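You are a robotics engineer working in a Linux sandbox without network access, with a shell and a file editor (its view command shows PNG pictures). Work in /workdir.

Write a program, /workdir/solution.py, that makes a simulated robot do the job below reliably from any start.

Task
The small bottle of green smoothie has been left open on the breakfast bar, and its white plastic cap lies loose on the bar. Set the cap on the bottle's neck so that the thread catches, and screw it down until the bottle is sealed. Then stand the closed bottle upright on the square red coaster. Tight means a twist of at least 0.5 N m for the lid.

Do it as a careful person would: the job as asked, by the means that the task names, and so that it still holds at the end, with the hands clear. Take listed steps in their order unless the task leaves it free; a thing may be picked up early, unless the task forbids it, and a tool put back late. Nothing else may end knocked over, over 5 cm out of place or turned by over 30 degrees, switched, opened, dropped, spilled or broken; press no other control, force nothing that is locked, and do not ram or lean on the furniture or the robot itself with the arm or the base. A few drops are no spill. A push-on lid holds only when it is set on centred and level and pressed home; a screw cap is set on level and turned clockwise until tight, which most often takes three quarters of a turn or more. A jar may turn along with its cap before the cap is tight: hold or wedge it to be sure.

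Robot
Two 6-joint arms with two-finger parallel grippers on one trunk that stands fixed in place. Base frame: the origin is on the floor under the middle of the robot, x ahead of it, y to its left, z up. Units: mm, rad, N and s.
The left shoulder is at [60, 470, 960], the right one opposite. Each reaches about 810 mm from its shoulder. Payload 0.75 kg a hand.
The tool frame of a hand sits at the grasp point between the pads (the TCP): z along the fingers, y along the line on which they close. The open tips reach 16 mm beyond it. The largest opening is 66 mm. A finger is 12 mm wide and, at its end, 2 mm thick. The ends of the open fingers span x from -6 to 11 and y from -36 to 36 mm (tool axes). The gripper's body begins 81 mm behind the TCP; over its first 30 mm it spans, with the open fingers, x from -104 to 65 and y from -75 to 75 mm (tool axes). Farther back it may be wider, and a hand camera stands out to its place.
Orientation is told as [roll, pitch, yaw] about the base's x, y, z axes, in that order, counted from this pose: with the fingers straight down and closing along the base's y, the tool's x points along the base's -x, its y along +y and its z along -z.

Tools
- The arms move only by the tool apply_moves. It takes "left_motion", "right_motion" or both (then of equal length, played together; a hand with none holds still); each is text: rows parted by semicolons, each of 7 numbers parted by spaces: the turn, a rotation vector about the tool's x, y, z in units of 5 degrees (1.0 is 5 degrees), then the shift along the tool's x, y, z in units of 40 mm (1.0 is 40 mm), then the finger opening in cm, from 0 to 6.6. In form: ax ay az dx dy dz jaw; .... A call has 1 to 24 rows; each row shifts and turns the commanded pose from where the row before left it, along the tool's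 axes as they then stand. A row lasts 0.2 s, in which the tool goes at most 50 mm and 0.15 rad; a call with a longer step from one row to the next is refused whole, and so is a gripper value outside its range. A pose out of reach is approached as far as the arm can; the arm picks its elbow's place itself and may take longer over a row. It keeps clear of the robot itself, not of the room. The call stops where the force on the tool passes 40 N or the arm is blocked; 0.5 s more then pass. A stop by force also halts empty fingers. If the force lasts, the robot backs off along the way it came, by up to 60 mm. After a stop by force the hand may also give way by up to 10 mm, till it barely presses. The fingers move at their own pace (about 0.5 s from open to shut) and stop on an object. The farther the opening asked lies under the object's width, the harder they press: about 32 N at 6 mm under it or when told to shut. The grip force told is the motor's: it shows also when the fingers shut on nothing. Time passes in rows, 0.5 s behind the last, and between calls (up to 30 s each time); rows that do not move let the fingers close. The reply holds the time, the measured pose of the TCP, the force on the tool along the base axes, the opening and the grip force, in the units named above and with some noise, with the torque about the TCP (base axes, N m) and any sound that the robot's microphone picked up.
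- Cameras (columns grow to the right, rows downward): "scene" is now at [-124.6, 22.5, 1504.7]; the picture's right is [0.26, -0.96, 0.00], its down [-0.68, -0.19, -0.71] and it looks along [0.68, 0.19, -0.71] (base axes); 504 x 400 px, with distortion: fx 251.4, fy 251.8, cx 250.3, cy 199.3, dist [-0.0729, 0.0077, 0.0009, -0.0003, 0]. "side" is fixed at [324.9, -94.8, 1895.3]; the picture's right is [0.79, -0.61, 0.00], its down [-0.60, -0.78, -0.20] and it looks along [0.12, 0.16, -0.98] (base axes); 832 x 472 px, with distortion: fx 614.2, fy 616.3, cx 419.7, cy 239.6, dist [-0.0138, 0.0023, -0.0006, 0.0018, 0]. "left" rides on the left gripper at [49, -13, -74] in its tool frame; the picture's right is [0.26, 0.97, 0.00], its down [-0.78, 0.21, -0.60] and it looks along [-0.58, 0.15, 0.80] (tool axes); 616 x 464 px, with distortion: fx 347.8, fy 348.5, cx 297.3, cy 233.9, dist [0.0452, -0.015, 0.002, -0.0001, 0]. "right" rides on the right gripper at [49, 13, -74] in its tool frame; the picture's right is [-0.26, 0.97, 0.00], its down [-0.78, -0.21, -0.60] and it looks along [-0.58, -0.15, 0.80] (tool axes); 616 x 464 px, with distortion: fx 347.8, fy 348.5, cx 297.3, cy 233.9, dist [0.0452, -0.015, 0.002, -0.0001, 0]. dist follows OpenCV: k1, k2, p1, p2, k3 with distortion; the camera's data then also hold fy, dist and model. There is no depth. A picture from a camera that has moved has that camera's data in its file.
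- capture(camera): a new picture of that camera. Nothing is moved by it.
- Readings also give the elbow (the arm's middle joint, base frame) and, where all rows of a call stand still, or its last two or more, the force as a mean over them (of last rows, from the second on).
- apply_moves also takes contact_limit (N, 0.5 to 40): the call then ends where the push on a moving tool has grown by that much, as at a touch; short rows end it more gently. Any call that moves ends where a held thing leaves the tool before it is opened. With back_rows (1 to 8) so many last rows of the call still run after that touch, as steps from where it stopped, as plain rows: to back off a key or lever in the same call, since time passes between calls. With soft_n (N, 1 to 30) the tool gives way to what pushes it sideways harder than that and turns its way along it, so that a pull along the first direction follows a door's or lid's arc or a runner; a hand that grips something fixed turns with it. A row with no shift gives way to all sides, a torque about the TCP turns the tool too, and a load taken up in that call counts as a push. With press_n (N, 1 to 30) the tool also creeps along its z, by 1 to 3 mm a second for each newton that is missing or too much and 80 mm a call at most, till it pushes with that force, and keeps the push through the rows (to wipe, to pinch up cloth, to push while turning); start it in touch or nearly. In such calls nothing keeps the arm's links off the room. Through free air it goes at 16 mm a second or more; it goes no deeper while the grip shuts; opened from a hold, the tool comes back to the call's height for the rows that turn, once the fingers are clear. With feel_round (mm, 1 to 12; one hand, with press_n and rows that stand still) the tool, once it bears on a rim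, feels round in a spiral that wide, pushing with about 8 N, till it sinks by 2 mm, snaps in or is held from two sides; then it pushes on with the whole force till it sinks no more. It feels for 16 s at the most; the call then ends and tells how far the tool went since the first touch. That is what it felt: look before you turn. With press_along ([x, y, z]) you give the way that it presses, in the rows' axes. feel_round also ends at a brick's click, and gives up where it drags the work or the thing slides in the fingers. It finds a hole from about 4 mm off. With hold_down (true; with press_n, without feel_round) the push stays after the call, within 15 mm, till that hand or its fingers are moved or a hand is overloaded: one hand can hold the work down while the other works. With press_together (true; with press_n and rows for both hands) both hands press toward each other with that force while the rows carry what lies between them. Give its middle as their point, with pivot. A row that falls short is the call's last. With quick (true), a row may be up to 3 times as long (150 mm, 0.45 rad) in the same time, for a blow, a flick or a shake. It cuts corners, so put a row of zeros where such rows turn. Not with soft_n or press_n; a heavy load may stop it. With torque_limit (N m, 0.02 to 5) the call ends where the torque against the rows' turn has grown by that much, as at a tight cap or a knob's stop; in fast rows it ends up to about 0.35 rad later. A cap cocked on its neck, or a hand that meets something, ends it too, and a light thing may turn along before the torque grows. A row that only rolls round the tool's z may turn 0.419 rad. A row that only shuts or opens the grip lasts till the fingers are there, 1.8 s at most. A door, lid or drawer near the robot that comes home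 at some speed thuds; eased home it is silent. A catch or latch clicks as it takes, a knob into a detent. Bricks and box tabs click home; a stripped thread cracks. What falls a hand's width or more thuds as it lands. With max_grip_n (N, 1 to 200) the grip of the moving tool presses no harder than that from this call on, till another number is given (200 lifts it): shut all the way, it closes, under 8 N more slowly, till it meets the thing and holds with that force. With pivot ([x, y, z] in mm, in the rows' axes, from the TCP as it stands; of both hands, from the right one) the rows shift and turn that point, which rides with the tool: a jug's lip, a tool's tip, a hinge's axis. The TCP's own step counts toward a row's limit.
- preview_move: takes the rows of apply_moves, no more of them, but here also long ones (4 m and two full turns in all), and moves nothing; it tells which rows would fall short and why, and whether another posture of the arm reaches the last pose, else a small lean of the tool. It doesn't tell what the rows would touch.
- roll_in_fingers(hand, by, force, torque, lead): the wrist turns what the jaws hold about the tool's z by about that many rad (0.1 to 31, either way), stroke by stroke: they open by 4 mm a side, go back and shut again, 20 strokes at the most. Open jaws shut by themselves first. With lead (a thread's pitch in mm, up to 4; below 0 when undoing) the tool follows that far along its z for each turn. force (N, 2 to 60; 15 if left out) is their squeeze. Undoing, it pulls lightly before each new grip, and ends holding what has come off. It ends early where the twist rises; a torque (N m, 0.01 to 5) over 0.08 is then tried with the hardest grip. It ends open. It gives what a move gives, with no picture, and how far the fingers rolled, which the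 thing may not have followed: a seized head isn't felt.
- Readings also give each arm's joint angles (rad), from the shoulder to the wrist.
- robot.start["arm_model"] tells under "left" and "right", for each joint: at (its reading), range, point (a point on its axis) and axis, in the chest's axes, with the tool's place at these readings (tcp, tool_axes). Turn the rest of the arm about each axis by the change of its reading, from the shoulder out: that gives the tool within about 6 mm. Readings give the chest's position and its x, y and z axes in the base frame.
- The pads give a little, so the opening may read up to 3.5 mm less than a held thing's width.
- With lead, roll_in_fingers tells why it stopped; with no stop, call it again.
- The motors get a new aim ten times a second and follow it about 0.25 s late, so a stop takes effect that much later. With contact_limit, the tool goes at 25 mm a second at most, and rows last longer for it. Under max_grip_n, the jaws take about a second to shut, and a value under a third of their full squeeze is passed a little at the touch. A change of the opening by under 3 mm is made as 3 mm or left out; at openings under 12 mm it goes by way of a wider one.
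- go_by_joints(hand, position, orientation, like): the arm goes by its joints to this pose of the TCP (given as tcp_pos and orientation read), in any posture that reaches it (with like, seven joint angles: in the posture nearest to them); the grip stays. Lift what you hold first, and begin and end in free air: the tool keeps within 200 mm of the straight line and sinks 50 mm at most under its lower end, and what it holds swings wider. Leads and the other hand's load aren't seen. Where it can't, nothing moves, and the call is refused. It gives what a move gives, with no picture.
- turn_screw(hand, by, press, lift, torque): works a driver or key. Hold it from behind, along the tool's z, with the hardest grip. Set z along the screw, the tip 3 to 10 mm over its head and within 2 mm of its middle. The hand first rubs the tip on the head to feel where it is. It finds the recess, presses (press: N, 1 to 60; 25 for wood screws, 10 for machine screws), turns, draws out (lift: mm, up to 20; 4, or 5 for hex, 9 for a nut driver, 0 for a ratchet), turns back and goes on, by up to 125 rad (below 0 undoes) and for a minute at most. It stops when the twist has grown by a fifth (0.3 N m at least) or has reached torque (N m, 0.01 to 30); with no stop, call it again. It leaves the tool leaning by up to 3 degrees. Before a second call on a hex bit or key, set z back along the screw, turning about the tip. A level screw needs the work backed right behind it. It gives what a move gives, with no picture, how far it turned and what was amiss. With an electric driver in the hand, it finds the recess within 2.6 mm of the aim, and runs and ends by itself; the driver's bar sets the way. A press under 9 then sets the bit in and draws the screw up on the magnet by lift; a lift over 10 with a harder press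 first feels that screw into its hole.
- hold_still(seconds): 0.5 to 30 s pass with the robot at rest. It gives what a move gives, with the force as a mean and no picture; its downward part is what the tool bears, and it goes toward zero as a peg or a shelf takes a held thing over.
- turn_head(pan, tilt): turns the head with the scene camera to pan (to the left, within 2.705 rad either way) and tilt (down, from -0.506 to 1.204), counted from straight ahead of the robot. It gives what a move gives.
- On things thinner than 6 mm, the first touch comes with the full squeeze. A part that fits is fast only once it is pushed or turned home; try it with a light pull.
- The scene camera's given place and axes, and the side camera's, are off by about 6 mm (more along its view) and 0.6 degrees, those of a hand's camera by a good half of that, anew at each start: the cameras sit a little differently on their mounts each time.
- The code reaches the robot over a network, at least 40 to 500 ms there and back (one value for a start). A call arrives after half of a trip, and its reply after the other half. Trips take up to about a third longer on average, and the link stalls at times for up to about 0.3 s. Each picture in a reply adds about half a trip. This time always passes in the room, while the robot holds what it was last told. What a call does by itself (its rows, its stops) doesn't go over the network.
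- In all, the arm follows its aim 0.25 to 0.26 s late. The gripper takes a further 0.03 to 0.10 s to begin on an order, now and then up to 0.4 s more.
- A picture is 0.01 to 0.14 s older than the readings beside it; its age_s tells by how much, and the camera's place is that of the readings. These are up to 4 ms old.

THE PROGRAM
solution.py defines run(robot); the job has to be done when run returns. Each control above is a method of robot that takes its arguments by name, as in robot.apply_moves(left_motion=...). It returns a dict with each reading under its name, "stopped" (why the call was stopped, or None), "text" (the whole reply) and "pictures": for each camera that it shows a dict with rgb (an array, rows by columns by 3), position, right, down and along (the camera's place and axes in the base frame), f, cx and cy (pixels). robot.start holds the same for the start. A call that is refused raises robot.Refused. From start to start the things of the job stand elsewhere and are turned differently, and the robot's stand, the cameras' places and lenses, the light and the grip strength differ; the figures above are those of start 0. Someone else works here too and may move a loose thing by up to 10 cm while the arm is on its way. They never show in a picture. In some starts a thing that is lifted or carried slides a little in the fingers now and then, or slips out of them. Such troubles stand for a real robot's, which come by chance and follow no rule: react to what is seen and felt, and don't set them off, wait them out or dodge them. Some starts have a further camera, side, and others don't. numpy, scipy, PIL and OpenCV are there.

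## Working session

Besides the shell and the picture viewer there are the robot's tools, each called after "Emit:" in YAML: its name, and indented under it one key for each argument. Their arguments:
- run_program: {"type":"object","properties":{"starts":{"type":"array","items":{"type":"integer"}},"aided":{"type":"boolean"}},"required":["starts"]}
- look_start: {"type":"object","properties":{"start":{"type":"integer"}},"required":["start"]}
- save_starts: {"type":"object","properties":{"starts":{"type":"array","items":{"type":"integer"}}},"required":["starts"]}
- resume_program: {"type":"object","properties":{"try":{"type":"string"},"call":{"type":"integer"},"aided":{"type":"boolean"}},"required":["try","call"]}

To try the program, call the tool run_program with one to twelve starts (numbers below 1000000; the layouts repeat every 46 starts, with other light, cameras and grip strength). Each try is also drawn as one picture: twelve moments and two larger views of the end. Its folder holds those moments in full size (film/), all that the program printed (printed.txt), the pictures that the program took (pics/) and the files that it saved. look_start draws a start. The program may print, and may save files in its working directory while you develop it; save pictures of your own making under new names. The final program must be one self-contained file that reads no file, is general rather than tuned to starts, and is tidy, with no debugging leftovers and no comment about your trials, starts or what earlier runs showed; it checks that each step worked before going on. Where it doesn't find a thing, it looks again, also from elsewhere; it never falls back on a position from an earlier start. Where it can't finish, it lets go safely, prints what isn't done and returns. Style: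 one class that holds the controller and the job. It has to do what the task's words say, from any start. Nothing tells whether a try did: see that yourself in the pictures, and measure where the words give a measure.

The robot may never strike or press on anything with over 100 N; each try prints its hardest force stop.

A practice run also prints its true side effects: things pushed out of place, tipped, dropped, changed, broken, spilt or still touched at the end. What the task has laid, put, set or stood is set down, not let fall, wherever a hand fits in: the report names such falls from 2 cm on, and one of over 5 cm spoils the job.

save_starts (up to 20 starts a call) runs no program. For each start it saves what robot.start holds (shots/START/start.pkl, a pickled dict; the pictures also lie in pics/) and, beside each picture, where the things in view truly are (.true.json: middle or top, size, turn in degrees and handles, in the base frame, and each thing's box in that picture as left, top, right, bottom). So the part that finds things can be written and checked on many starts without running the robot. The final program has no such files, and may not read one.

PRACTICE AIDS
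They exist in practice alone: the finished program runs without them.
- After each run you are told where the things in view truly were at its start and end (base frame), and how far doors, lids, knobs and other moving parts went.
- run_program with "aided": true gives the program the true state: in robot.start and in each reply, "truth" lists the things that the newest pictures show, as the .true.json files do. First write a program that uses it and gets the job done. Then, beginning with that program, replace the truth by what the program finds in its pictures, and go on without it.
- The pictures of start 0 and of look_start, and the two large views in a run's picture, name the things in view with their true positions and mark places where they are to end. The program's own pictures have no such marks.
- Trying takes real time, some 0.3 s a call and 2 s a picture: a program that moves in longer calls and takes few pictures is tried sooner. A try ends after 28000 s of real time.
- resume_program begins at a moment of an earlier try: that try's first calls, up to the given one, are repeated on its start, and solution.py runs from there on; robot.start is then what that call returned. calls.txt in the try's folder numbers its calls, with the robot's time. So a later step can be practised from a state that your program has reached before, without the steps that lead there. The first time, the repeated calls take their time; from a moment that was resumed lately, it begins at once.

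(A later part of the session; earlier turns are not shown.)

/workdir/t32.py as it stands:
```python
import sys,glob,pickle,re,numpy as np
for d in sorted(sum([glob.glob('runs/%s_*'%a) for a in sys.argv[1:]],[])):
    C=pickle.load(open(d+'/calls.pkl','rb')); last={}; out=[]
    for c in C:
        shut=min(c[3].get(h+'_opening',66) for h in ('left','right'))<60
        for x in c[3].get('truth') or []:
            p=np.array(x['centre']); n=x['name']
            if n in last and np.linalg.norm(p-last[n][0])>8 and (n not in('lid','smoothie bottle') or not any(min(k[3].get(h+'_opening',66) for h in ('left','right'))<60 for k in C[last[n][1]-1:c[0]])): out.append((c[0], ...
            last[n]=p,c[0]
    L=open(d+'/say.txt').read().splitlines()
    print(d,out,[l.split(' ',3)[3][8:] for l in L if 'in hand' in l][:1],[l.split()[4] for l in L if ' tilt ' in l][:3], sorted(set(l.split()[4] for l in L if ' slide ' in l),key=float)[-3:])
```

```bash
cd /workdir && cat src/30_see.py src/40_plan.py
```

```text
    # ---------------------------------------------------------------- finding things

    @staticmethod
    def shade(view, colour):
        """How much each pixel has of a colour, from 0 to 1."""
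        red, green, blue = cv2.split(view.rgb)
        if colour == "lime":
            lime = np.minimum(green - blue, np.minimum(5 * (green - 0.94 * red), 4 * (red - 0.62 * green)))
            return np.clip(2 * lime / (green + 25), 0, 1)
        if colour == "red":
            return np.clip(2.5 * np.minimum(red - 1.35 * green, 4 * (blue - 0.6 * green)) / (red + 25), 0, 1)
        return view.rgb.min(axis=2) / 255

    @staticmethod
    def masked(view, hidden):
        """The same view with other pixels left out."""
        return SimpleNamespace(**{**vars(view), "hidden": np.broadcast_to(hidden, view.hidden.shape)})

    def edges(self, view, part, points, reach):
        """Looks for the rim of a part's colour within so many pixels of a convex body's outline.

        Returns a function that tells how far the rim lies from the outline of the same body elsewhere.
        """
        pixels = project(view, points)
        hull = cv2.convexHull(pixels.astype(np.float32), returnPoints=False).ravel()
        after = np.roll(hull, -1)
        walked = np.r_[0, np.cumsum(length(pixels[after] - pixels[hull]))]
        stops = np.interp(np.linspace(0, walked[-1], RIM_POINTS, endpoint=False), walked, np.arange(len(walked)))
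        first, second, mix = hull[stops.astype(int)], after[stops.astype(int)], (stops % 1)[:, None]
        spots = pixels[first] * (1 - mix) + pixels[second] * mix
        normals = unit((pixels[second] - pixels[first])[:, ::-1] * [1, -1])
        normals *= np.sign(dot(normals, spots - spots.mean(axis=0)))[:, None]
        offsets = np.arange(-reach - 1.5, reach + 1.6, 0.25)
        profiles = sample(cv2.GaussianBlur(self.shade(view, part.colour), (0, 0), 0.8),
                          spots[:, None] + offsets[:, None] * normals[:, None])
        drops = profiles[:, :-12] - profiles[:, 12:]
        found = offsets[6:-6][np.argmax(drops * (1 - 0.3 * (offsets[6:-6] / reach) ** 2), axis=1)]
        used = sample(~view.hidden, (spots + found[:, None] * normals)[None])[0] > 0.99
        if part.colour == "lime":
            # The neck breaks up its upper rim, and its lower rim isn't convex from below.
            upward = normals @ unit(project(view, points + UP) - pixels).mean(axis=0)
            used &= (upward if view.place[2] > points[:, 2].max() else np.abs(upward)) < 0.6
        weak = drops.max(axis=1) < part.drop
        view.dbg.append(((spots + normals * found[:, None])[used & ~weak], pixels))  # DEBUG

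        def gaps(moved):
            moved = project(view, moved)
            return np.where(weak, 99, dot(moved[first] * (1 - mix) + moved[second] * mix - spots, normals) - found)[used]

        return gaps

    def fit(self, view, parts, pose, guess, spread, reach):
        """Fits the outlines of parts that `pose` puts in place, from about `reach` mm off.

        Returns the pose's parameters and, for each part, the share of its outline that lies on a rim.
        """
        values = guess = np.array(guess, float)
        pixel = view.lens[0, 0] / length(pose(parts[0].outline, guess).mean(axis=0) - view.place)
        allowed = [max(1.5, pixel * part.within) for part in parts]
        for stage in reach * np.array([1, 0.6, 0.3, 0.15]):
            view.dbg = []  # DEBUG
            rims = [self.edges(view, part, pose(part.outline, values), max(2, pixel * max(stage, 1.5 * part.within)))
                    for part in parts]

            def gaps(trial):
                return [rim(pose(part.outline, trial)) / scale for rim, part, scale in zip(rims, parts, allowed)]

            values = least_squares(lambda trial: np.concatenate([*gaps(trial), 1.5 * (trial - guess) / spread]),
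                                   values, loss="cauchy", f_scale=max(stage / 4, 0.4), x_scale=spread).x
        return values, np.array([np.sum(np.abs(gap) < 1) / max(len(gap), RIM_POINTS / 4) for gap in gaps(values)])

    def fit_standing(self, view, parts, foot, spot, reach, angle=0.0):
        """Fits a thing that stands at this height. Returns its spot and how well its worst part shows, from 1 up."""
        values, shares = self.fit(view, parts, lambda points, v: points @ turn(v[2] * UP).T + at(v, foot),
                                  [*spot, angle], np.array([10.0, 10.0, 0.5]), reach)
        self.shares = shares  # DEBUG
        return values[:2], np.min(shares / [part.share for part in parts])

    def fit_cap(self, view, top, axis, spread, hinge=UP):
        """Fits the cap near a supposed middle of its top and axis; it may have turned about a hinge.

        Returns the middle, the axis and the share of its outline that shows.
        """
        axes = turn(np.cross(UP, axis))
        view = self.masked(view, False)
        values, shares = self.fit(view, CAP_IN_HAND, lambda points, v: v[:3] + points @ (turn(v[3] * hinge) @ axes).T,
                                  [*top, 0.0], np.array(spread, float), 7.0)
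        return values[:3], turn(values[3] * hinge) @ axis, shares.mean()

    def fit_neck(self, view, spot):
        """Fits the open bottle near a spot, from several starts, as the glass has rims like that of its ring."""
        parts, foot = LOOKS["open bottle"], self.foot("bottle")
        spot = self.fit_standing(view, parts, foot, spot, 6.0)[0]
        ahead = unit(spot - view.place[:2])
        fits = [self.fit(view, parts, lambda points, v: points + at(v, foot), spot + step * ahead, np.full(2, 10.0), 3.0)
                for step in np.arange(-6, 7, 2)]
        spot, shares = max(fits, key=lambda fit: fit[1] @ [0.4, 1.0])
        self.shares = shares  # DEBUG
        return spot, shares.min()

    def label(self, hand):
        """The print on a held bottle, unrolled from its foot up with 2 rows to the mm."""
        view = self.look(hand, learn=False)
        place, axes = self.tool(hand)
        rises, angles = np.meshgrid(np.arange(-42, 16, 0.5), np.radians(np.arange(-42, 42)), indexing="ij")
        points = at(BOTTLE_RADIUS * np.stack([-np.cos(angles), np.sin(angles)], -1), rises) @ axes_of(0.0, SIDE_LEAN)
        pixels = project(view, place + points @ axes.T)
        grey = np.log(sample(cv2.GaussianBlur(view.rgb.sum(axis=2), (0, 0), 1.5), pixels) + 30)
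        return cv2.GaussianBlur(grey, (0, 0), 1) - cv2.GaussianBlur(grey, (0, 0), 5)

    def contrast(self, view, part, foot):
        """For each cell, how plainly a view shows a part of a thing that stands there."""
        points = at(GRID, foot + part.outline[:, 2].mean())
        pixels = project(view, points)
        seen = (sample(~view.hidden, pixels) > 0.99) & (unit(view.place - points)[..., 2] > 0.4)
        seen = (seen & (GRID[..., 0] < 850) & (np.abs(GRID[..., 1]) < 550)).astype(np.float32)
        flat = sample(self.shade(view, part.colour), pixels)

        def mean(cells, inner, outer):
            radii = CELL * length(np.indices(disc(outer).shape).T - len(disc(outer)) // 2)
            band = ((radii >= inner) & (radii <= outer)).astype(np.float32)
            cover = cv2.filter2D(seen, -1, band / band.sum())
            return cv2.filter2D(cells * seen, -1, band / band.sum()) / np.maximum(cover, 0.01), cover

        inner, outer, beyond = part.radii
        inside, cover = mean(flat, inner, outer)
        scatter = np.sqrt(np.maximum(mean(flat * flat, inner, outer)[0] - inside * inside, 0))
        return (inside - part.evenness * scatter - mean(flat, beyond, beyond + 5)[0]) * (cover > 0.4)

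    def find(self, view, look, foot, near=None):
        """The spot at which a view plainly shows a thing that stands at this height, or None."""
        parts = LOOKS[look]
        plain = np.array([self.contrast(view, part, foot) / part.contrast for part in parts])
        needed = 1.0 if near is None else np.interp(length(GRID - near), [15, 30, 130, 131], [0.4, 1, 1, 99])
        score = plain[-1] * (plain.min(axis=0) > needed)
        peaks = (score == ndimage.maximum_filter(score, 9)) & (score > 0)
        starts = [(10.0, angle) for angle in np.radians([0, 30, 60])] if look == "coaster" else [(4.0, 0.0)]
        fits = [self.fit_standing(view, parts, foot, spot, *start)
                for spot in GRID[peaks][np.argsort(-score[peaks])[:3]] for start in starts]
        self.tried = [([on_map(p, spot) * q.contrast for p, q in zip(plain, parts)], 0, spot, q) for spot, q in fits]  # DEBUG
        spot, quality = max(fits, key=lambda fit: fit[1] * on_map(ndimage.maximum_filter(score, 3), fit[0]),
                            default=(None, 0))
        return spot if quality > 1 else None

    def note(self, view, name):
        """Notes where a view shows a thing, and for the bottle whether it is capped. Tells if it is shown."""
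        looks = [name]
        if name == "bottle":
            # From afar, a loose cap behind the neck looks much like one on it.
            looks = ["capped bottle", "open bottle"][::1 if self.capped or view.camera in HANDS else -1]
        elif "bottle" in self.spots:
            bottle = solid(BOTTLE_SHAPE, at(self.spots["bottle"], self.foot("bottle")))
            view = self.masked(view, view.hidden | silhouette(view, bottle))
        for look in looks:
            spot = self.find(view, look, self.foot(name), self.spots.get(name))
            if spot is not None:
                self.spots[name] = spot
                if name == "bottle":
                    self.capped = self.sealed or look == "capped bottle"
                return True
        return False

    def foot(self, name):
        """The height at which a thing stands."""
        if name == "bottle" and "bottle" in self.spots and "coaster" in self.spots:
            return self.bar + COASTER_HEIGHT * (length(self.spots["bottle"] - self.spots["coaster"]) < 45)
        return self.bar

    def bulk(self, name):
        """Points on a cylinder round a thing."""
        radius, height = {**BULK, "coaster": (64.0, COASTER_HEIGHT)}[name]
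        return solid([(0.0, radius + 4), (height + 4, radius + 4)], at(self.spots[name], self.bar))
    # ---------------------------------------------------------------- the room round the arms

    def map_bar(self):
        """Maps what stands on the bar: a place is free if some picture shows stone behind it."""
        scene = self.scene
        stone = self.stone(scene)
        inland = self.inland(stone)
        known = np.any([np.zeros_like(scene.hidden)] + [silhouette(scene, self.bulk(name)) for name in self.spots], 0)
        stone |= (sample(known, project(scene, at(GRID, self.bar))) > 0.5) | (inland < 20)
        heights = np.where(inland > 0, TALLEST, 0.0)
        for view, free in [(scene, stone)] + [(view, self.stone(view)) for view in self.views[:10]]:
            free = cv2.erode(free, disc(5))
            for level in np.arange(0, min(TALLEST, view.place[2] - self.bar - 40), VOXEL):
                heights[(self.shadow(view, free, level) > 0) & (heights > level)] = level
        heights = cv2.morphologyEx(heights, cv2.MORPH_OPEN, disc(6))
        self.bare = np.minimum(CELL * ndimage.distance_transform_edt(heights == 0), inland)
        stride = round(VOXEL / CELL)
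        columns = ndimage.maximum_filter(heights, stride)[::stride, ::stride, None]
        free = (np.arange(0, TALLEST + 150, VOXEL) > columns) | (columns == 0)
        self.clearance = VOXEL * ndimage.distance_transform_edt(free)
        self.heights = heights  # DEBUG

    def inland(self, stone):
        """For each cell, how far it lies inside the bar's near and left edges."""
        count, labels = cv2.connectedComponents(stone)
        if count < 2:
            raise RuntimeError("the bar isn't seen")
        top = labels == 1 + np.argmax(np.bincount(labels.ravel())[1:])
        columns, rows = np.flatnonzero(top.any(axis=0)), np.flatnonzero(top.any(axis=1))
        depths = []
        for rim, inward in ((GRID[top.argmax(axis=0)[columns], columns], [1, 0]),
                            (GRID[rows, -1 - top[:, ::-1].argmax(axis=1)[rows]], [0, -1])):
            starts, ends = rim[self.random.integers(len(rim), size=(2, 300))]
            normals = unit((ends - starts)[:, ::-1] * [1, -1])
            normals *= np.sign(normals @ inward)[:, None]
            near = np.abs(dot(rim - starts[:, None], normals[:, None])) < 4
            best = np.argmax(near.sum(axis=1) * (normals @ inward > 0.8))
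            # The rim of the top's slab looks like more of the top from outside.
            outside = max((starts[best] - self.scene.place[:2]) @ normals[best], 0)
            depths.append((GRID - starts[best]) @ normals[best] - outside * SLAB / (self.scene.place[2] - self.bar))
        return np.min(depths, axis=0)

    def shadow(self, view, cells, level):
        """For each cell, what a map holds where the camera looks through it at this level over the bar."""
        scale = (view.place[2] - self.bar) / (view.place[2] - self.bar - level)
        row, column = (view.place[:2] - GRID[0, 0]) / CELL * (1 - scale)
        return cv2.warpAffine(cells, np.array([[scale, 0, column], [0, scale, row]]), cells.shape[::-1],
                              flags=cv2.WARP_INVERSE_MAP | cv2.INTER_NEAREST)

    def balls(self, hand, place, axes, load=None):
        """Centres and radii of balls that cover an arm. The fingers and their load come first."""
        arm = self.posture(hand, place, axes)
        finger = FINGER_BALLS + [0, 5 * OPEN, 0, 0]
        balls = np.r_[finger, finger * [1, -1, 1, 1], LOAD_BALLS[load], HAND_BALLS]
        centres = [place[..., None, :] + balls[:, :3] @ np.swapaxes(axes, -1, -2)]
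        for start, end in ((arm.wrist, arm.elbow), (arm.elbow, self.shoulder[hand])):
            centres.append(start[..., None, :] + (end - start)[..., None, :] * np.linspace(0, 0.85, 7)[:, None])
        return np.concatenate(centres, axis=-2), np.r_[balls[:, 3], np.full(14, ARM_RADIUS)]

    def gap(self, hand, points, spots, other=None):
        """How far points lie from the clutter, from things at these spots and from the other arm."""
        index = np.moveaxis((points - [*GRID[0, 0], self.bar]) / VOXEL, -1, 0)
        gap = ndimage.map_coordinates(self.clearance, index, order=1, mode="nearest")
        for name in spots.keys() & BULK.keys():
            radius, height = BULK[name]
            gap = np.minimum(gap, np.hypot(np.maximum(length(points[..., :2] - spots[name]) - radius, 0),
                                           np.maximum(points[..., 2] - self.bar - height, 0)))
        centres, radii = self.balls(OTHER[hand], *(other or self.tool(OTHER[hand])))
        return np.minimum(gap, (cdist(points.reshape(-1, 3), centres) - radii).min(axis=1).reshape(gap.shape))

    def room(self, hand, frame, touch=None, spots=None, other=None):
        """How many mm a frame has to spare from the joints' limits and from all that the arm mustn't meet.

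        The fingers may come near the thing named by `touch`, and near the bar then. `spots` and `other`
        suppose other places for the things and another frame for the other hand.
        """
        if spots is None:
            spots = {name: spot for name, spot in self.spots.items() if name != self.load[hand]}
        frame = np.broadcast_arrays(frame[0], frame[1][..., 0])[0], frame[1]
        arm = self.posture(hand, *frame)
        centres, radii = self.balls(hand, *frame, self.load[hand])
        tips = 2 * len(FINGER_BALLS) + len(LOAD_BALLS[self.load[hand]])
        untouched = {name: spot for name, spot in spots.items() if name != touch}
        gaps = np.concatenate([self.gap(hand, centres[..., :tips, :], untouched, other),
                               self.gap(hand, centres[..., tips:, :], spots, other)], -1) - radii
        heights = (centres[..., 2] - self.bar - radii)[..., tips if touch else 0:]
        return least([gaps.min(axis=-1) - 8, 2 * heights.min(axis=-1) - 12, arm.slack - 28,
                      150 * (arm.bend - 0.27), 150 * (2.12 - arm.bend),
                      150 * (2.85 - np.abs(arm.twist)), 150 * (2.9 - np.abs(arm.roll))])

    def route(self, hand, places, axes, touch):
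        """The best way from the first frame to the second, by way of the others, and the room that it lacks."""
        first, second = np.triu_indices(len(places), 1)
        ways = between((places[first], axes[first]), (places[second], axes[second]),
                       np.linspace(0, 1, 40 if len(places) == 2 else 18))
        wanted = 20.0
        for end in (0, 1):
            there = self.room(hand, (places[end], axes[end]), touch)
            wanted = np.minimum(wanted, there - 2 + 0.1 * length(ways[0] - places[end]))
        arm = self.posture(hand, *ways)
        flips = np.abs(np.diff([arm.twist, arm.roll])).max(axis=(0, 2)) > 1
        lacks, costs = np.zeros((2, len(places), len(places)))
        lacks[first, second] = np.maximum(wanted - self.room(hand, ways, touch), 0).max(axis=1) + 100 * flips
        spins = length(turn_of(axes[first] @ np.swapaxes(axes[second], -1, -2)))
        costs[first, second] = 40 + length(places[first] - places[second]) + 100 * spins
        before = dijkstra(costs + 20 * lacks + 5 * lacks ** 2, directed=False, indices=0, return_predecessors=True)[1]
        stops = [1]
        while stops[0] != 0:
            stops.insert(0, before[stops[0]])
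        return [(places[stop], axes[stop]) for stop in stops[1:]], (lacks + lacks.T)[stops[:-1], stops[1:]].max()

    def way(self, hand, goal):
        """Frames that lead to a goal clear of everything. A carried bottle stays upright and low over the bar."""
        start = self.tool(hand)
        touch = "bottle" if self.load[hand] == "bottle" else None
        ends = np.array([start[0], goal[0]]), np.array([start[1], goal[1]])
        best = self.route(hand, *ends, touch)
        for scatter in (50, 90, 130):
            if best[1] < 3:
                break
            places, axes = between(start, goal, self.random.uniform(0, 1, 600))
            if touch:
                places += at(self.random.normal(0, scatter, (600, 2)), 0)
                axes = turn(self.random.normal(0, 0.4, (600, 1)) * UP) @ axes
                rooms = np.minimum(self.room(hand, (places, axes), touch), on_map(self.bare, places) - 25)
            else:
                places += self.random.normal([0, 0, scatter / 2], scatter, (600, 3))
                axes = turn(self.random.normal(0, scatter / 250, (600, 3))) @ axes
                rooms = self.room(hand, (places, axes))
            vias = np.argsort(-np.minimum(rooms, 24), kind="stable")[:28]
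            best = min(best, self.route(hand, np.r_[ends[0], places[vias]], np.r_[ends[1], axes[vias]], touch),
                       key=lambda route: route[1])
        self.lack = best[1]  # DEBUG
        if best[1] > 22:
            raise RuntimeError(f"the {hand} hand finds no free way")
        return best[0]

    def travel(self, hand, goal):
        self.move(hand, self.way(hand, goal), 30.0)

    # ---------------------------------------------------------------- choosing hands, spots and frames

    def rest(self, hand):
        """A frame beside the arm's base, out of the way and out of the head's view."""
        return self.shoulder[hand] + [160, 70 * np.sign(self.shoulder[hand][1]), 200], FINGERS_DOWN

    def vantage(self, hand, target, name=None, lean=0.3, swing=0.0, roll=0.0):
        """A frame above the things from which a hand's camera sees a point, near these wishes."""
        swings, leans = self.random.normal(0, 0.4, 2000), self.random.uniform(0, 1.1, 2000)
        ahead, distances = self.random.uniform(0.3, 0.8, 2000), self.random.uniform(170, 520, (2000, 1))
        axes = axes_of(self.bearing(hand, target) + swing + swings, leans, roll)
        sights = distances * (axes[..., 2] * np.cos(ahead)[:, None] - axes[..., 0] * np.sin(ahead)[:, None])
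        places = target - sights - axes @ CAMERA_PLACE
        others = {other: spot for other, spot in self.spots.items() if other != name}
        clear = self.gap(hand, target - sights[:, None] * np.linspace(0.25, 0.9, 8)[:, None], others).min(axis=1)
        rooms = least([self.room(hand, (places, axes)), places[:, 2] - self.bar - 165, np.full(2000, 24)])
        best = np.argmax(rooms + 0.5 * np.minimum(clear, 25) - 0.04 * distances[:, 0]
                         - 12 * np.abs(leans - lean) - 8 * np.abs(swings) - 60 * np.maximum(leans + ahead - 0.9, 0))
        if rooms[best] < 0:
            raise RuntimeError(f"the {hand} hand finds no place to look from")
        return places[best], axes[best]

    @staticmethod
    def side_frame(spot, foot, heading, back=0.0, lean=SIDE_LEAN):
        """The frame that holds the bottle from the side, or stands back from it."""
        way = np.stack([np.cos(heading), np.sin(heading)], -1)
        return at(spot - back * way, foot + SIDE_HEIGHT), axes_of(heading, lean)

    @staticmethod
    def cap_frame(spot, foot, heading, lean):
        """The frame that pinches the cap, with the fingertips just over its lower rim."""
        axes = axes_of(heading, lean)
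        return at(spot, foot + 3.5 + 6 * np.cos(lean) + 7 * np.sin(lean)) - axes @ PINCH, axes

    def side_room(self, hand, spot):
        """For each heading, the room that a hand has to come up to the bottle at a spot and lift it."""
        return least([self.room(hand, self.side_frame(spot, self.bar + rise, HEADINGS, back), "bottle",
                                {**self.spots, "bottle": spot}, self.rest(OTHER[hand]))
                      for back, rise in ((0, 0), (0, LIFT), (40, 0), (80, 0))])

    def carry_plan(self, hand, spot):
        """The best headings for a hand to take the bottle and to stand it at a spot."""
        sides = [np.sign(self.posture(hand, *self.side_frame(place, self.bar, HEADINGS)).twist)
                 for place in (self.spots["bottle"], spot)]
        take, put = self.side_room(hand, self.spots["bottle"]), self.side_room(hand, spot)
        rooms = least(np.broadcast_arrays(take[:, None], put, 30)) - 999 * (sides[0][:, None] != sides[1])
        first, second = np.unravel_index(np.argmax(rooms - np.abs(HEADINGS[:, None] - HEADINGS)), rooms.shape)
        return SimpleNamespace(room=rooms[first, second], hand=hand, take=HEADINGS[first], put=HEADINGS[second])

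    def cap_plan(self, hand, spot):
        """The best lean and headings for a hand to take the cap and, given a spot, to set it on a bottle there."""
        leans = np.arange(0, 0.9 if spot is None else MOST_LEAN, np.radians(5))[:, None]
        spots = self.spots if spot is None else {**self.spots, "bottle": spot}
        rooms = []
        for name, foot in (("cap", self.bar), ("bottle", self.bar + CAP_SEAT))[:1 if spot is None else 2]:
            frames = [self.cap_frame(spots[name], foot + rise, HEADINGS, leans) for rise in (0, 40)]
            room = least([self.room(hand, frame, name, spots, self.rest(OTHER[hand])) for frame in frames])
            rooms.append(least([room, 0 * room + 30]) - 5 * np.abs(HEADINGS - self.bearing(hand, spots[name])))
        by_lean = least([room.max(axis=1) for room in rooms]) - 15 * np.abs(leans[:, 0] - 0.3)
        by_lean -= 20 * (leans[:, 0] > MOST_LEAN)
        best = np.argmax(by_lean)
        return SimpleNamespace(room=by_lean[best], hand=hand, lean=leans[best, 0],
                               take=HEADINGS[np.argmax(rooms[0][best])], put=HEADINGS[np.argmax(rooms[-1][best])])

    def turn_plan(self, hand, spot):
        """The best headings for one hand's strokes on the cap and for the other hand's hold."""
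        best = SimpleNamespace(room=-999)
        frames = [self.cap_frame(spot, self.bar + CAP_SEAT + rise, HEADINGS, 0.0) for rise in (0, 24)]
        if self.posture(hand, *frames[0]).slack.max() < 30:
            return best
        holds = self.side_room(OTHER[hand], spot)
        for index in np.argsort(-holds)[:6:2]:
            hold = self.side_frame(spot, self.bar, HEADINGS[index])
            rooms = least([self.room(hand, frame, "bottle", {**self.spots, "bottle": spot}, hold) for frame in frames])
            rooms = ndimage.minimum_filter1d(rooms, round(STROKE / np.diff(HEADINGS)[0]) + 1, mode="wrap")
            room = least([rooms.max(), holds[index], 30])
            if room > best.room:
                best = SimpleNamespace(room=room, hand=hand, hold=HEADINGS[index],
                                       start=HEADINGS[np.argmax(rooms)] + STROKE / 2)
        return best

    @staticmethod
    def best_plan(planner, spot):
        return max((planner(hand, spot) for hand in HANDS), key=lambda plan: plan.room)

    def free_spots(self, name):
        """Spots of the bar at which a thing stands clear of the edges and of all else."""
        spots = GRID[::6, ::6].reshape(-1, 2)
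        spots = spots[on_map(self.bare, spots) > 42]
        for other in self.spots.keys() - {name}:
            spots = spots[length(spots - self.spots[other]) > (105 if other == "coaster" else 85)]
        return spots

    def best_spot(self, planners, needed):
        """The spot to which the bottle can be carried with most room for these plans, if that is enough."""
        spots = self.free_spots("bottle")
        reaches = np.array([length(spots - self.shoulder[hand][:2]) for hand in HANDS])
        spots = spots[(reaches.min(axis=0) < (485 if self.turn_plan in planners else 620)) & (reaches.max(axis=0) < 750)]
        best = None
        for spot in self.random.permutation(spots)[:80]:
            rooms = [on_map(self.bare, spot) - 32]
            for planner in [*planners, self.carry_plan]:
                if least(rooms) > needed:
                    rooms.append(self.best_plan(planner, spot).room)
            if least(rooms) > needed:
                best, needed = spot, least(rooms)
        return best

    def work_spot(self):
        """Where the bottle should stand for what is to be done next, or None if it stands well."""
        choices = [[self.turn_plan]] if self.capped else [[self.turn_plan, self.cap_plan], [self.cap_plan]]
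        for needed in (0.0, -8.0, -16.0):
            for planners in choices:
                if all(self.best_plan(planner, self.spots["bottle"]).room > needed - 4 for planner in planners):
                    return None
                spot = self.best_spot(planners, needed)
                if spot is not None:
                    return spot
        raise RuntimeError("there is no spot at which the hands can work on the bottle")
```

```bash
cd /workdir && cat dev.py dv.sh build.sh exp.py; cat runs/023_start25/say.txt | cut -c1-220 | tail -70; python3 t32.py 023
```

```text
import pickle,time,traceback
np.set_printoptions(precision=2,suppress=True,linewidth=190)
NAMES={'cap':'lid','bottle':'smoothie bottle','coaster':'coaster'}
def map_picture(j):
    im=cv2.applyColorMap((255*np.sqrt(j.heights/300)).astype(np.uint8),cv2.COLORMAP_JET); im[j.heights==0]=0
    flat=sample(j.scene.rgb,project(j.scene,at(GRID,j.bar)))[...,::-1].astype(np.uint8)
    im=np.where(j.heights[...,None]>0,im//2+flat//2,flat); im[(j.bare>40)&(j.bare<44)]=(0,255,0); im[(j.bare>0)&(j.bare<3)]=(255,255,255)
    im=np.ascontiguousarray(im)
    for n,p in j.spots.items(): cv2.circle(im,tuple(((p-GRID[0,0])/CELL)[::-1].astype(int)),4,(255,0,255),-1)
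    return np.ascontiguousarray(im[::-1,::-1])
class Spy:
    limit=800
    def __init__(s,robot): s.r=robot; s.n=0; s.truth={}; s.start=robot.start; s.Refused=robot.Refused; s.calls=[]
    def __getattr__(s,k):
        def f(**a):
            if s.calls and s.calls[-1][3].get('time_s',0)>s.limit: raise TimeoutError('dev limit')
            s.n+=1; out=getattr(s.r,k)(**a)
            t=out.get('truth')
            if t and k=='capture':
                for x in (t if isinstance(t,list) else t.get('things',[])): s.truth[x['name']]=x
            s.calls.append((s.n,k,a,{q:v for q,v in out.items() if q not in('pictures',)}))
            return out
        return f
class Dev(CapJob):
    quiet=False
    def __init__(s,robot): s.log=[]; s.nd=0; s.lines=[]; super().__init__(Spy(robot))
    def make_view(s,camera,picture):
        s.log.append(dict(cam=camera,pic=picture,read={k:v for k,v in s.state.items() if k not in('pictures','text')},load=dict(s.load),truth=dict(s.robot.truth),call=s.robot.n,flaws={h:f.copy() for h,f in s.flaws.items()},bar=s.bar,spots=dict(s.spots)))
        return super().make_view(camera,picture)
    def save(s):
        pickle.dump((s.robot.start,s.log),open('log.pkl','wb')); pickle.dump((s.flaws,s.bar,s.command,s.jaw),open('cal.pkl','wb')); pickle.dump(s.robot.calls,open('calls.pkl','wb'))
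        open('say.txt','w').write('\n'.join(s.lines)+'\n')
    def say(s,*a):
        def f(x):
            if isinstance(x,SimpleNamespace): return ' '.join('%s=%s'%(k,v if isinstance(v,str) else '%.0f'%(v if k=='room' else np.degrees(v))) for k,v in vars(x).items())
            return '%.2f'%x if isinstance(x,float) else str(x)
        s.lines.append('c%d p%d %.0fs '%(s.robot.n,len(s.log)-1,s.state['time_s'])+' '.join(f(x) for x in a))
    def seen(s):
        t={x['name']:x for x in s.state.get('truth') or []}
        if 'lid' not in t or 'smoothie bottle' not in t: return ''
        b=t['smoothie bottle']; return 'T %s t%s b%.0f t%s'%(np.array(t['lid']['centre'])-b['centre']-[0,0,73],t['lid'].get('tilt'),b['centre'][2]-989,b.get('tilt'))
    def true(s,name):
        t=s.robot.truth.get(NAMES[name]); return None if t is None else np.array(t['centre'])
    def travel(s,h,goal):
        super().travel(h,goal); s.say('travel',h,'lack %.0f'%s.lack,goal[0].round(),'err',(s.tool(h)[0]-goal[0]).round())
    def grip(s,h,opening,**k):
        r=super().grip(h,opening,**k); s.say('grip',h,opening,r,s.state[h+'_gripper_force'],s.tool(h)[0]); return r
    def settle(s,h,frame,*a,**k):
        n=s.robot.n; r=super().settle(h,frame,*a,**k); p,R=s.tool(h)
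        s.say('settle',h,r,s.robot.n-n,p-frame[0],np.degrees(turn_of(R@frame[1].T)).round(1),s.state[h+'_contact_force']); return r
    def note(s,view,n):
        r=super().note(view,n)
        t=s.true(n); s.say('note',view.camera,n,s.spots[n] if r else 'NOT SEEN','capped' if s.capped else '','' if t is None or not r else 'err %s'%(s.spots[n]-t[:2]))
        return r
    def map_bar(s):
        super().map_bar(); s.nd+=1; cv2.imwrite('d%02d_map.png'%s.nd,map_picture(s)); s.say('map shift',s.scene_shift,'bar %.1f'%s.bar)
#!/bin/bash
cd /workdir; cat dev.py ${1:-exp.py} > tmp/x.py; ./build.sh tmp/x.py
#!/bin/bash
cd /workdir; cat src/*.py $1 > solution.py; python3 -m py_compile solution.py
def run(robot):
    j=Dev(robot)
    try: j.work()
    except TimeoutError: print('dev limit')
    except Exception: print(traceback.format_exc()[-900:])
    finally: j.save(); print('t %.0f'%j.state['time_s'])
c119 p37 244s slide -0.50 0.96 T [  68.   30. -157.] t0 b17 t0
c121 p38 247s slide -0.50 0.97 T [  76.   15. -158.] t0 b18 t1
c123 p39 249s slide -0.50 0.97 T [  83.    1. -158.] t0 b18 t0
c125 p40 252s slide -0.50 0.98 T [  92.  -14. -159.] t0 b19 t0
c127 p41 254s slide 0.00 0.96 T [ 100.  -28. -159.] t0 b19 t0
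c129 p42 257s slide 0.00 0.97 T [ 109.  -41. -159.] t0 b19 t0
c131 p43 259s slide 0.00 0.96 T [ 116.  -56. -158.] t0 b18 t1
c133 p44 262s slide 0.00 0.95 T [ 117.  -57. -160.] t0 b20 t0
c134 p44 264s down 17.6 [-0.25  1.15  0.86] [-0.5, -2.2, 2.1] T [ 117.  -58. -159.] t0 b19 t0
c135 p44 265s down 15.4 [-0.03 -0.73  1.15] [-2.2, 11.8, 0.5] T [ 117.  -56. -157.] t0 b17 t0
c136 p44 267s down 13.2 [ 0.05 -0.08  0.39] [1.6, -0.7, 3.1] T [ 117.  -57. -154.] t0 b14 t0
c137 p44 268s down 11.0 [ 0.02 -0.01  0.66] [0.8, 0.7, 2.9] T [ 117.  -57. -152.] t0 b12 t0
c138 p44 270s down 8.8 [-0.2  -0.28  0.09] [0.0, -0.1, 2.5] T [ 117.  -57. -149.] t0 b9 t0
c139 p44 272s down 6.6 [-0.2  -0.14  1.43] [-0.4, -0.3, 4.1] T [ 117.  -57. -148.] t0 b8 t0
c140 p44 273s down 4.4 [-0.1  -0.18  0.29] [-0.2, -1.5, 3.7] T [ 117.  -57. -145.] t0 b5 t0
c141 p44 275s down 2.2 [ 0.03 -0.2   0.96] [0.1, -1.7, 2.6] T [ 117.  -57. -143.] t0 b3 t0
c142 p44 276s down 0.0 [0.09 0.38 1.25] [-0.7, 1.3, 2.9] T [ 117.  -57. -142.] t0 b2 t0
c143 p44 278s down -2.2 [0.03 0.58 1.84] [-0.5, -2.6, 5.2] T [ 117.  -57. -140.] t0 b0 t0
c144 p44 279s down -4.4 [0.06 0.51 4.05] [-0.6, 8.7, 6.0] T [ 117.  -57. -140.] t0 b0 t0
c146 p44 283s grip left 6.60 65.70 0.10 [309.86 164.13 982.75]
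c152 p44 294s settle left True 1 [ 1.06 -0.5   1.69] [-0.4  0.1 -0. ] [3.0, 8.2, 3.1]
c152 p44 294s cap room=23 hand=left lean=5 take=-60 put=-53
c153 p44 299s travel left lack 0 [ 287.  190. 1118.] err [-5. -0. -0.]
c154 p45 299s note left bottle [311.15 165.13]  err [-1.85 -1.87]
c155 p45 303s travel left lack 0 [ 352.  185. 1145.] err [-2. -1.  0.]
c156 p46 303s note left cap [427.48 107.08]  err [-2.52 -2.92]
c157 p46 308s travel left lack 0 [428. 107. 975.] err [ 4.  2. -1.]
c158 p46 310s settle left True 1 [ 1.18  0.22 -1.76] [ 0.   0.2 -0. ] [15.6, -14.1, 2.8]
c159 p47 310s over cap [-0.04 -0.26] 2.52
c163 p47 318s settle left True 1 [-0.28  0.86 -0.25] [0.1 0.  0.1] [-7.5, 7.0, 0.2]
c164 p47 321s grip left 0.00 40.00 12.90 [427.33 107.88 933.92]
c165 p47 323s grip left 0.00 39.40 32.00 [427.43 107.88 933.83]
c168 p47 328s settle left True 1 [0.6  0.25 0.91] [0.1 0.1 0. ] [-0.1, 1.1, -8.3]
c169 p47 332s travel left lack 0 [ 311.  166. 1115.] err [-2. -3.  3.]
c170 p47 334s settle left True 1 [-0.88  0.93 -0.5 ] [-0.1  0.2 -0.2] [10.8, -14.4, 8.9]
c171 p48 334s tilt -0.85 0.77
c171 p48 334s in hand [-0.53 -0.    4.52] [-0.04  0.39  3.86] 0.76
c171 p48 334s neck [-0.16  0.06] [0.95 0.93] off [-0.79  1.52 34.01] T [ 0.  2. 33.] t0 b0 t0
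c174 p48 341s settle left True 3 [0.3  0.3  1.41] [ 0.1  0.  -0.1] [-7.8, 13.9, -9.3]
c175 p49 341s tilt -36.12 0.66
c175 p49 341s in hand [-0.04  0.39  3.86] [ 4.85 -0.49  5.19] 0.66
c175 p49 341s neck [-0.17 -0.43] [0.94 0.89] off [-0.28  0.3  25.29] T [ 1.  1. 24.] t0 b0 t0
c181 p49 360s settle left False 6 [-4.05  4.19 -5.2 ] [-6.5 -5.2 -0.2] [-12.7, 17.1, -4.4]
c182 p49 362s down 11.6 [-3.75  3.92  1.89] [-11.2, 13.6, 5.7] T [-3.  3. 14.] t27 b0 t0
c183 p49 364s down 9.4 [-3.93  3.86  4.02] [-12.9, 15.5, 5.3] T [-3.  3. 14.] t27 b0 t1
c184 p49 367s down 7.2 [-3.81  4.5   6.09] [-12.6, 15.0, 7.5] T [-3.  3. 14.] t26 b0 t0
c192 p49 384s settle left False 6 [-4.16  4.28 -8.17] [-6.6 -5.2 -0.1] [-12.4, 17.7, -8.5]
c193 p50 384s tilt -4.71 0.72
c193 p50 384s in hand [ 4.85 -0.49  5.19] [ 6.03 -0.08  5.63] 0.75
c193 p50 384s neck [-6.   -0.07] [0. 0.] off [ 2.92  3.59 14.99] T [-4.  4. 14.] t27 b0 t1
c193 p50 384s SETBACK the neck isn't under the cap
c202 p50 406s settle left False 6 [-4.48  5.56 -9.66] [-6.2 -5.   0. ] [-8.0, 11.0, -9.3]
c203 p50 410s SETBACK the left hand fell short
c204 p50 412s SETBACK the left hand fell short
c205 p50 414s SETBACK the left hand fell short
c206 p50 416s SETBACK the left hand fell short
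c207 p50 418s SETBACK the left hand fell short
c208 p50 420s SETBACK the left hand fell short
c209 p50 422s SETBACK the left hand fell short
c210 p50 424s SETBACK the left hand fell short
c211 p50 426s SETBACK the left hand fell short
c212 p50 428s SETBACK the left hand fell short
c212 p50 428s lay cap [415. 180.] -19.65
c213 p50 433s travel left lack 0 [421. 175. 971.] err [ -4. -17.   6.]
c222 p50 452s settle left False 6 [ 14.38 -10.62   3.14] [-5.4 -6.8  0. ] [-18.5, 16.7, -2.8]
c223 p50 454s down 12.9 [ 14.07 -11.05   2.24] [-21.1, 19.2, -4.4] T [ 115.    6. -132.] t25 b0 t0
c224 p50 456s down 10.7 [ 14.1  -11.41   4.24] [-19.1, 18.1, -2.1] T [ 116.    5. -132.] t25 b0 t0
c225 p50 458s down 8.5 [ 14.85 -12.15   6.01] [-18.6, 17.9, -1.9] T [ 116.    4. -132.] t23 b0 t0
c227 p50 462s grip left 6.60 66.00 0.00 [449.75 151.52 942.91]
c236 p50 482s settle left False 6 [ 7.54 -8.05  2.72] [-5.7 -6.2 -0.2] [-22.1, 18.6, -7.1]
runs/023_start17 [] ['[-2.26  0.    2.96] [-0.48  0.08  6.41] 0.75'] ['0.79', '0.53'] ['-0.50', '0.00', '0.50']
runs/023_start18 [] ['[-0.89  0.    4.6 ] [-0.91 -0.49  4.29] 0.60'] ['-1.22', '-1.02'] ['-0.50', '0.00', '0.50']
runs/023_start19 [] ['[-0.65  0.    6.82] [-0.57  0.74  6.34] 0.73'] ['0.56', '0.43'] ['-0.50', '0.00', '0.50']
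runs/023_start20 [] ['[ 2.71 -0.    8.32] [2.54 0.   6.62] 0.72'] ['-0.46', '-0.15'] ['0.00', '0.50', '14.00']
runs/023_start21 [] ['[0.19 0.   5.21] [-0.1  -0.25  5.91] 0.76'] ['0.39', '-0.07'] ['0.00', '0.50']
runs/023_start22 [] ['[1.87 0.   8.83] [ 2.07 -0.57  7.38] 0.69'] ['-0.68', '-0.85', '1.68'] ['-0.50', '0.00']
runs/023_start24 [] ['[ 0.47 -0.    6.87] [ 0.19 -0.08  6.51] 0.78'] ['0.01', '-0.01'] ['-0.50', '0.00']
runs/023_start25 [] ['[-0.53 -0.    4.52] [-0.04  0.39  3.86] 0.76'] ['-0.85', '-36.12', '-4.71'] ['7.00', '7.50', '10.00']
runs/023_start26 [] ['[-2.19  0.    4.51] [-3.16  0.65  5.09] 0.75'] ['3.12', '-0.33'] ['5.00', '5.50', '13.00']
runs/023_start27 [] ['[-2.37  0.    4.46] [-0.87 -0.81  7.55] 0.75'] ['-4.13', '-0.29'] ['3.00', '3.50', '4.00']
runs/023_start28 [] ['[ 1.04 -0.    5.87] [ 1.97 -0.07  9.01] 0.68'] ['-3.01', '-0.12'] ['0.00', '2.00', '2.50']
runs/023_start29 [] ['[-0.73 -0.    5.52] [-0.82  0.21  4.6 ] 0.67'] ['0.12', '-0.59'] ['-0.50', '0.00', '0.50']
```

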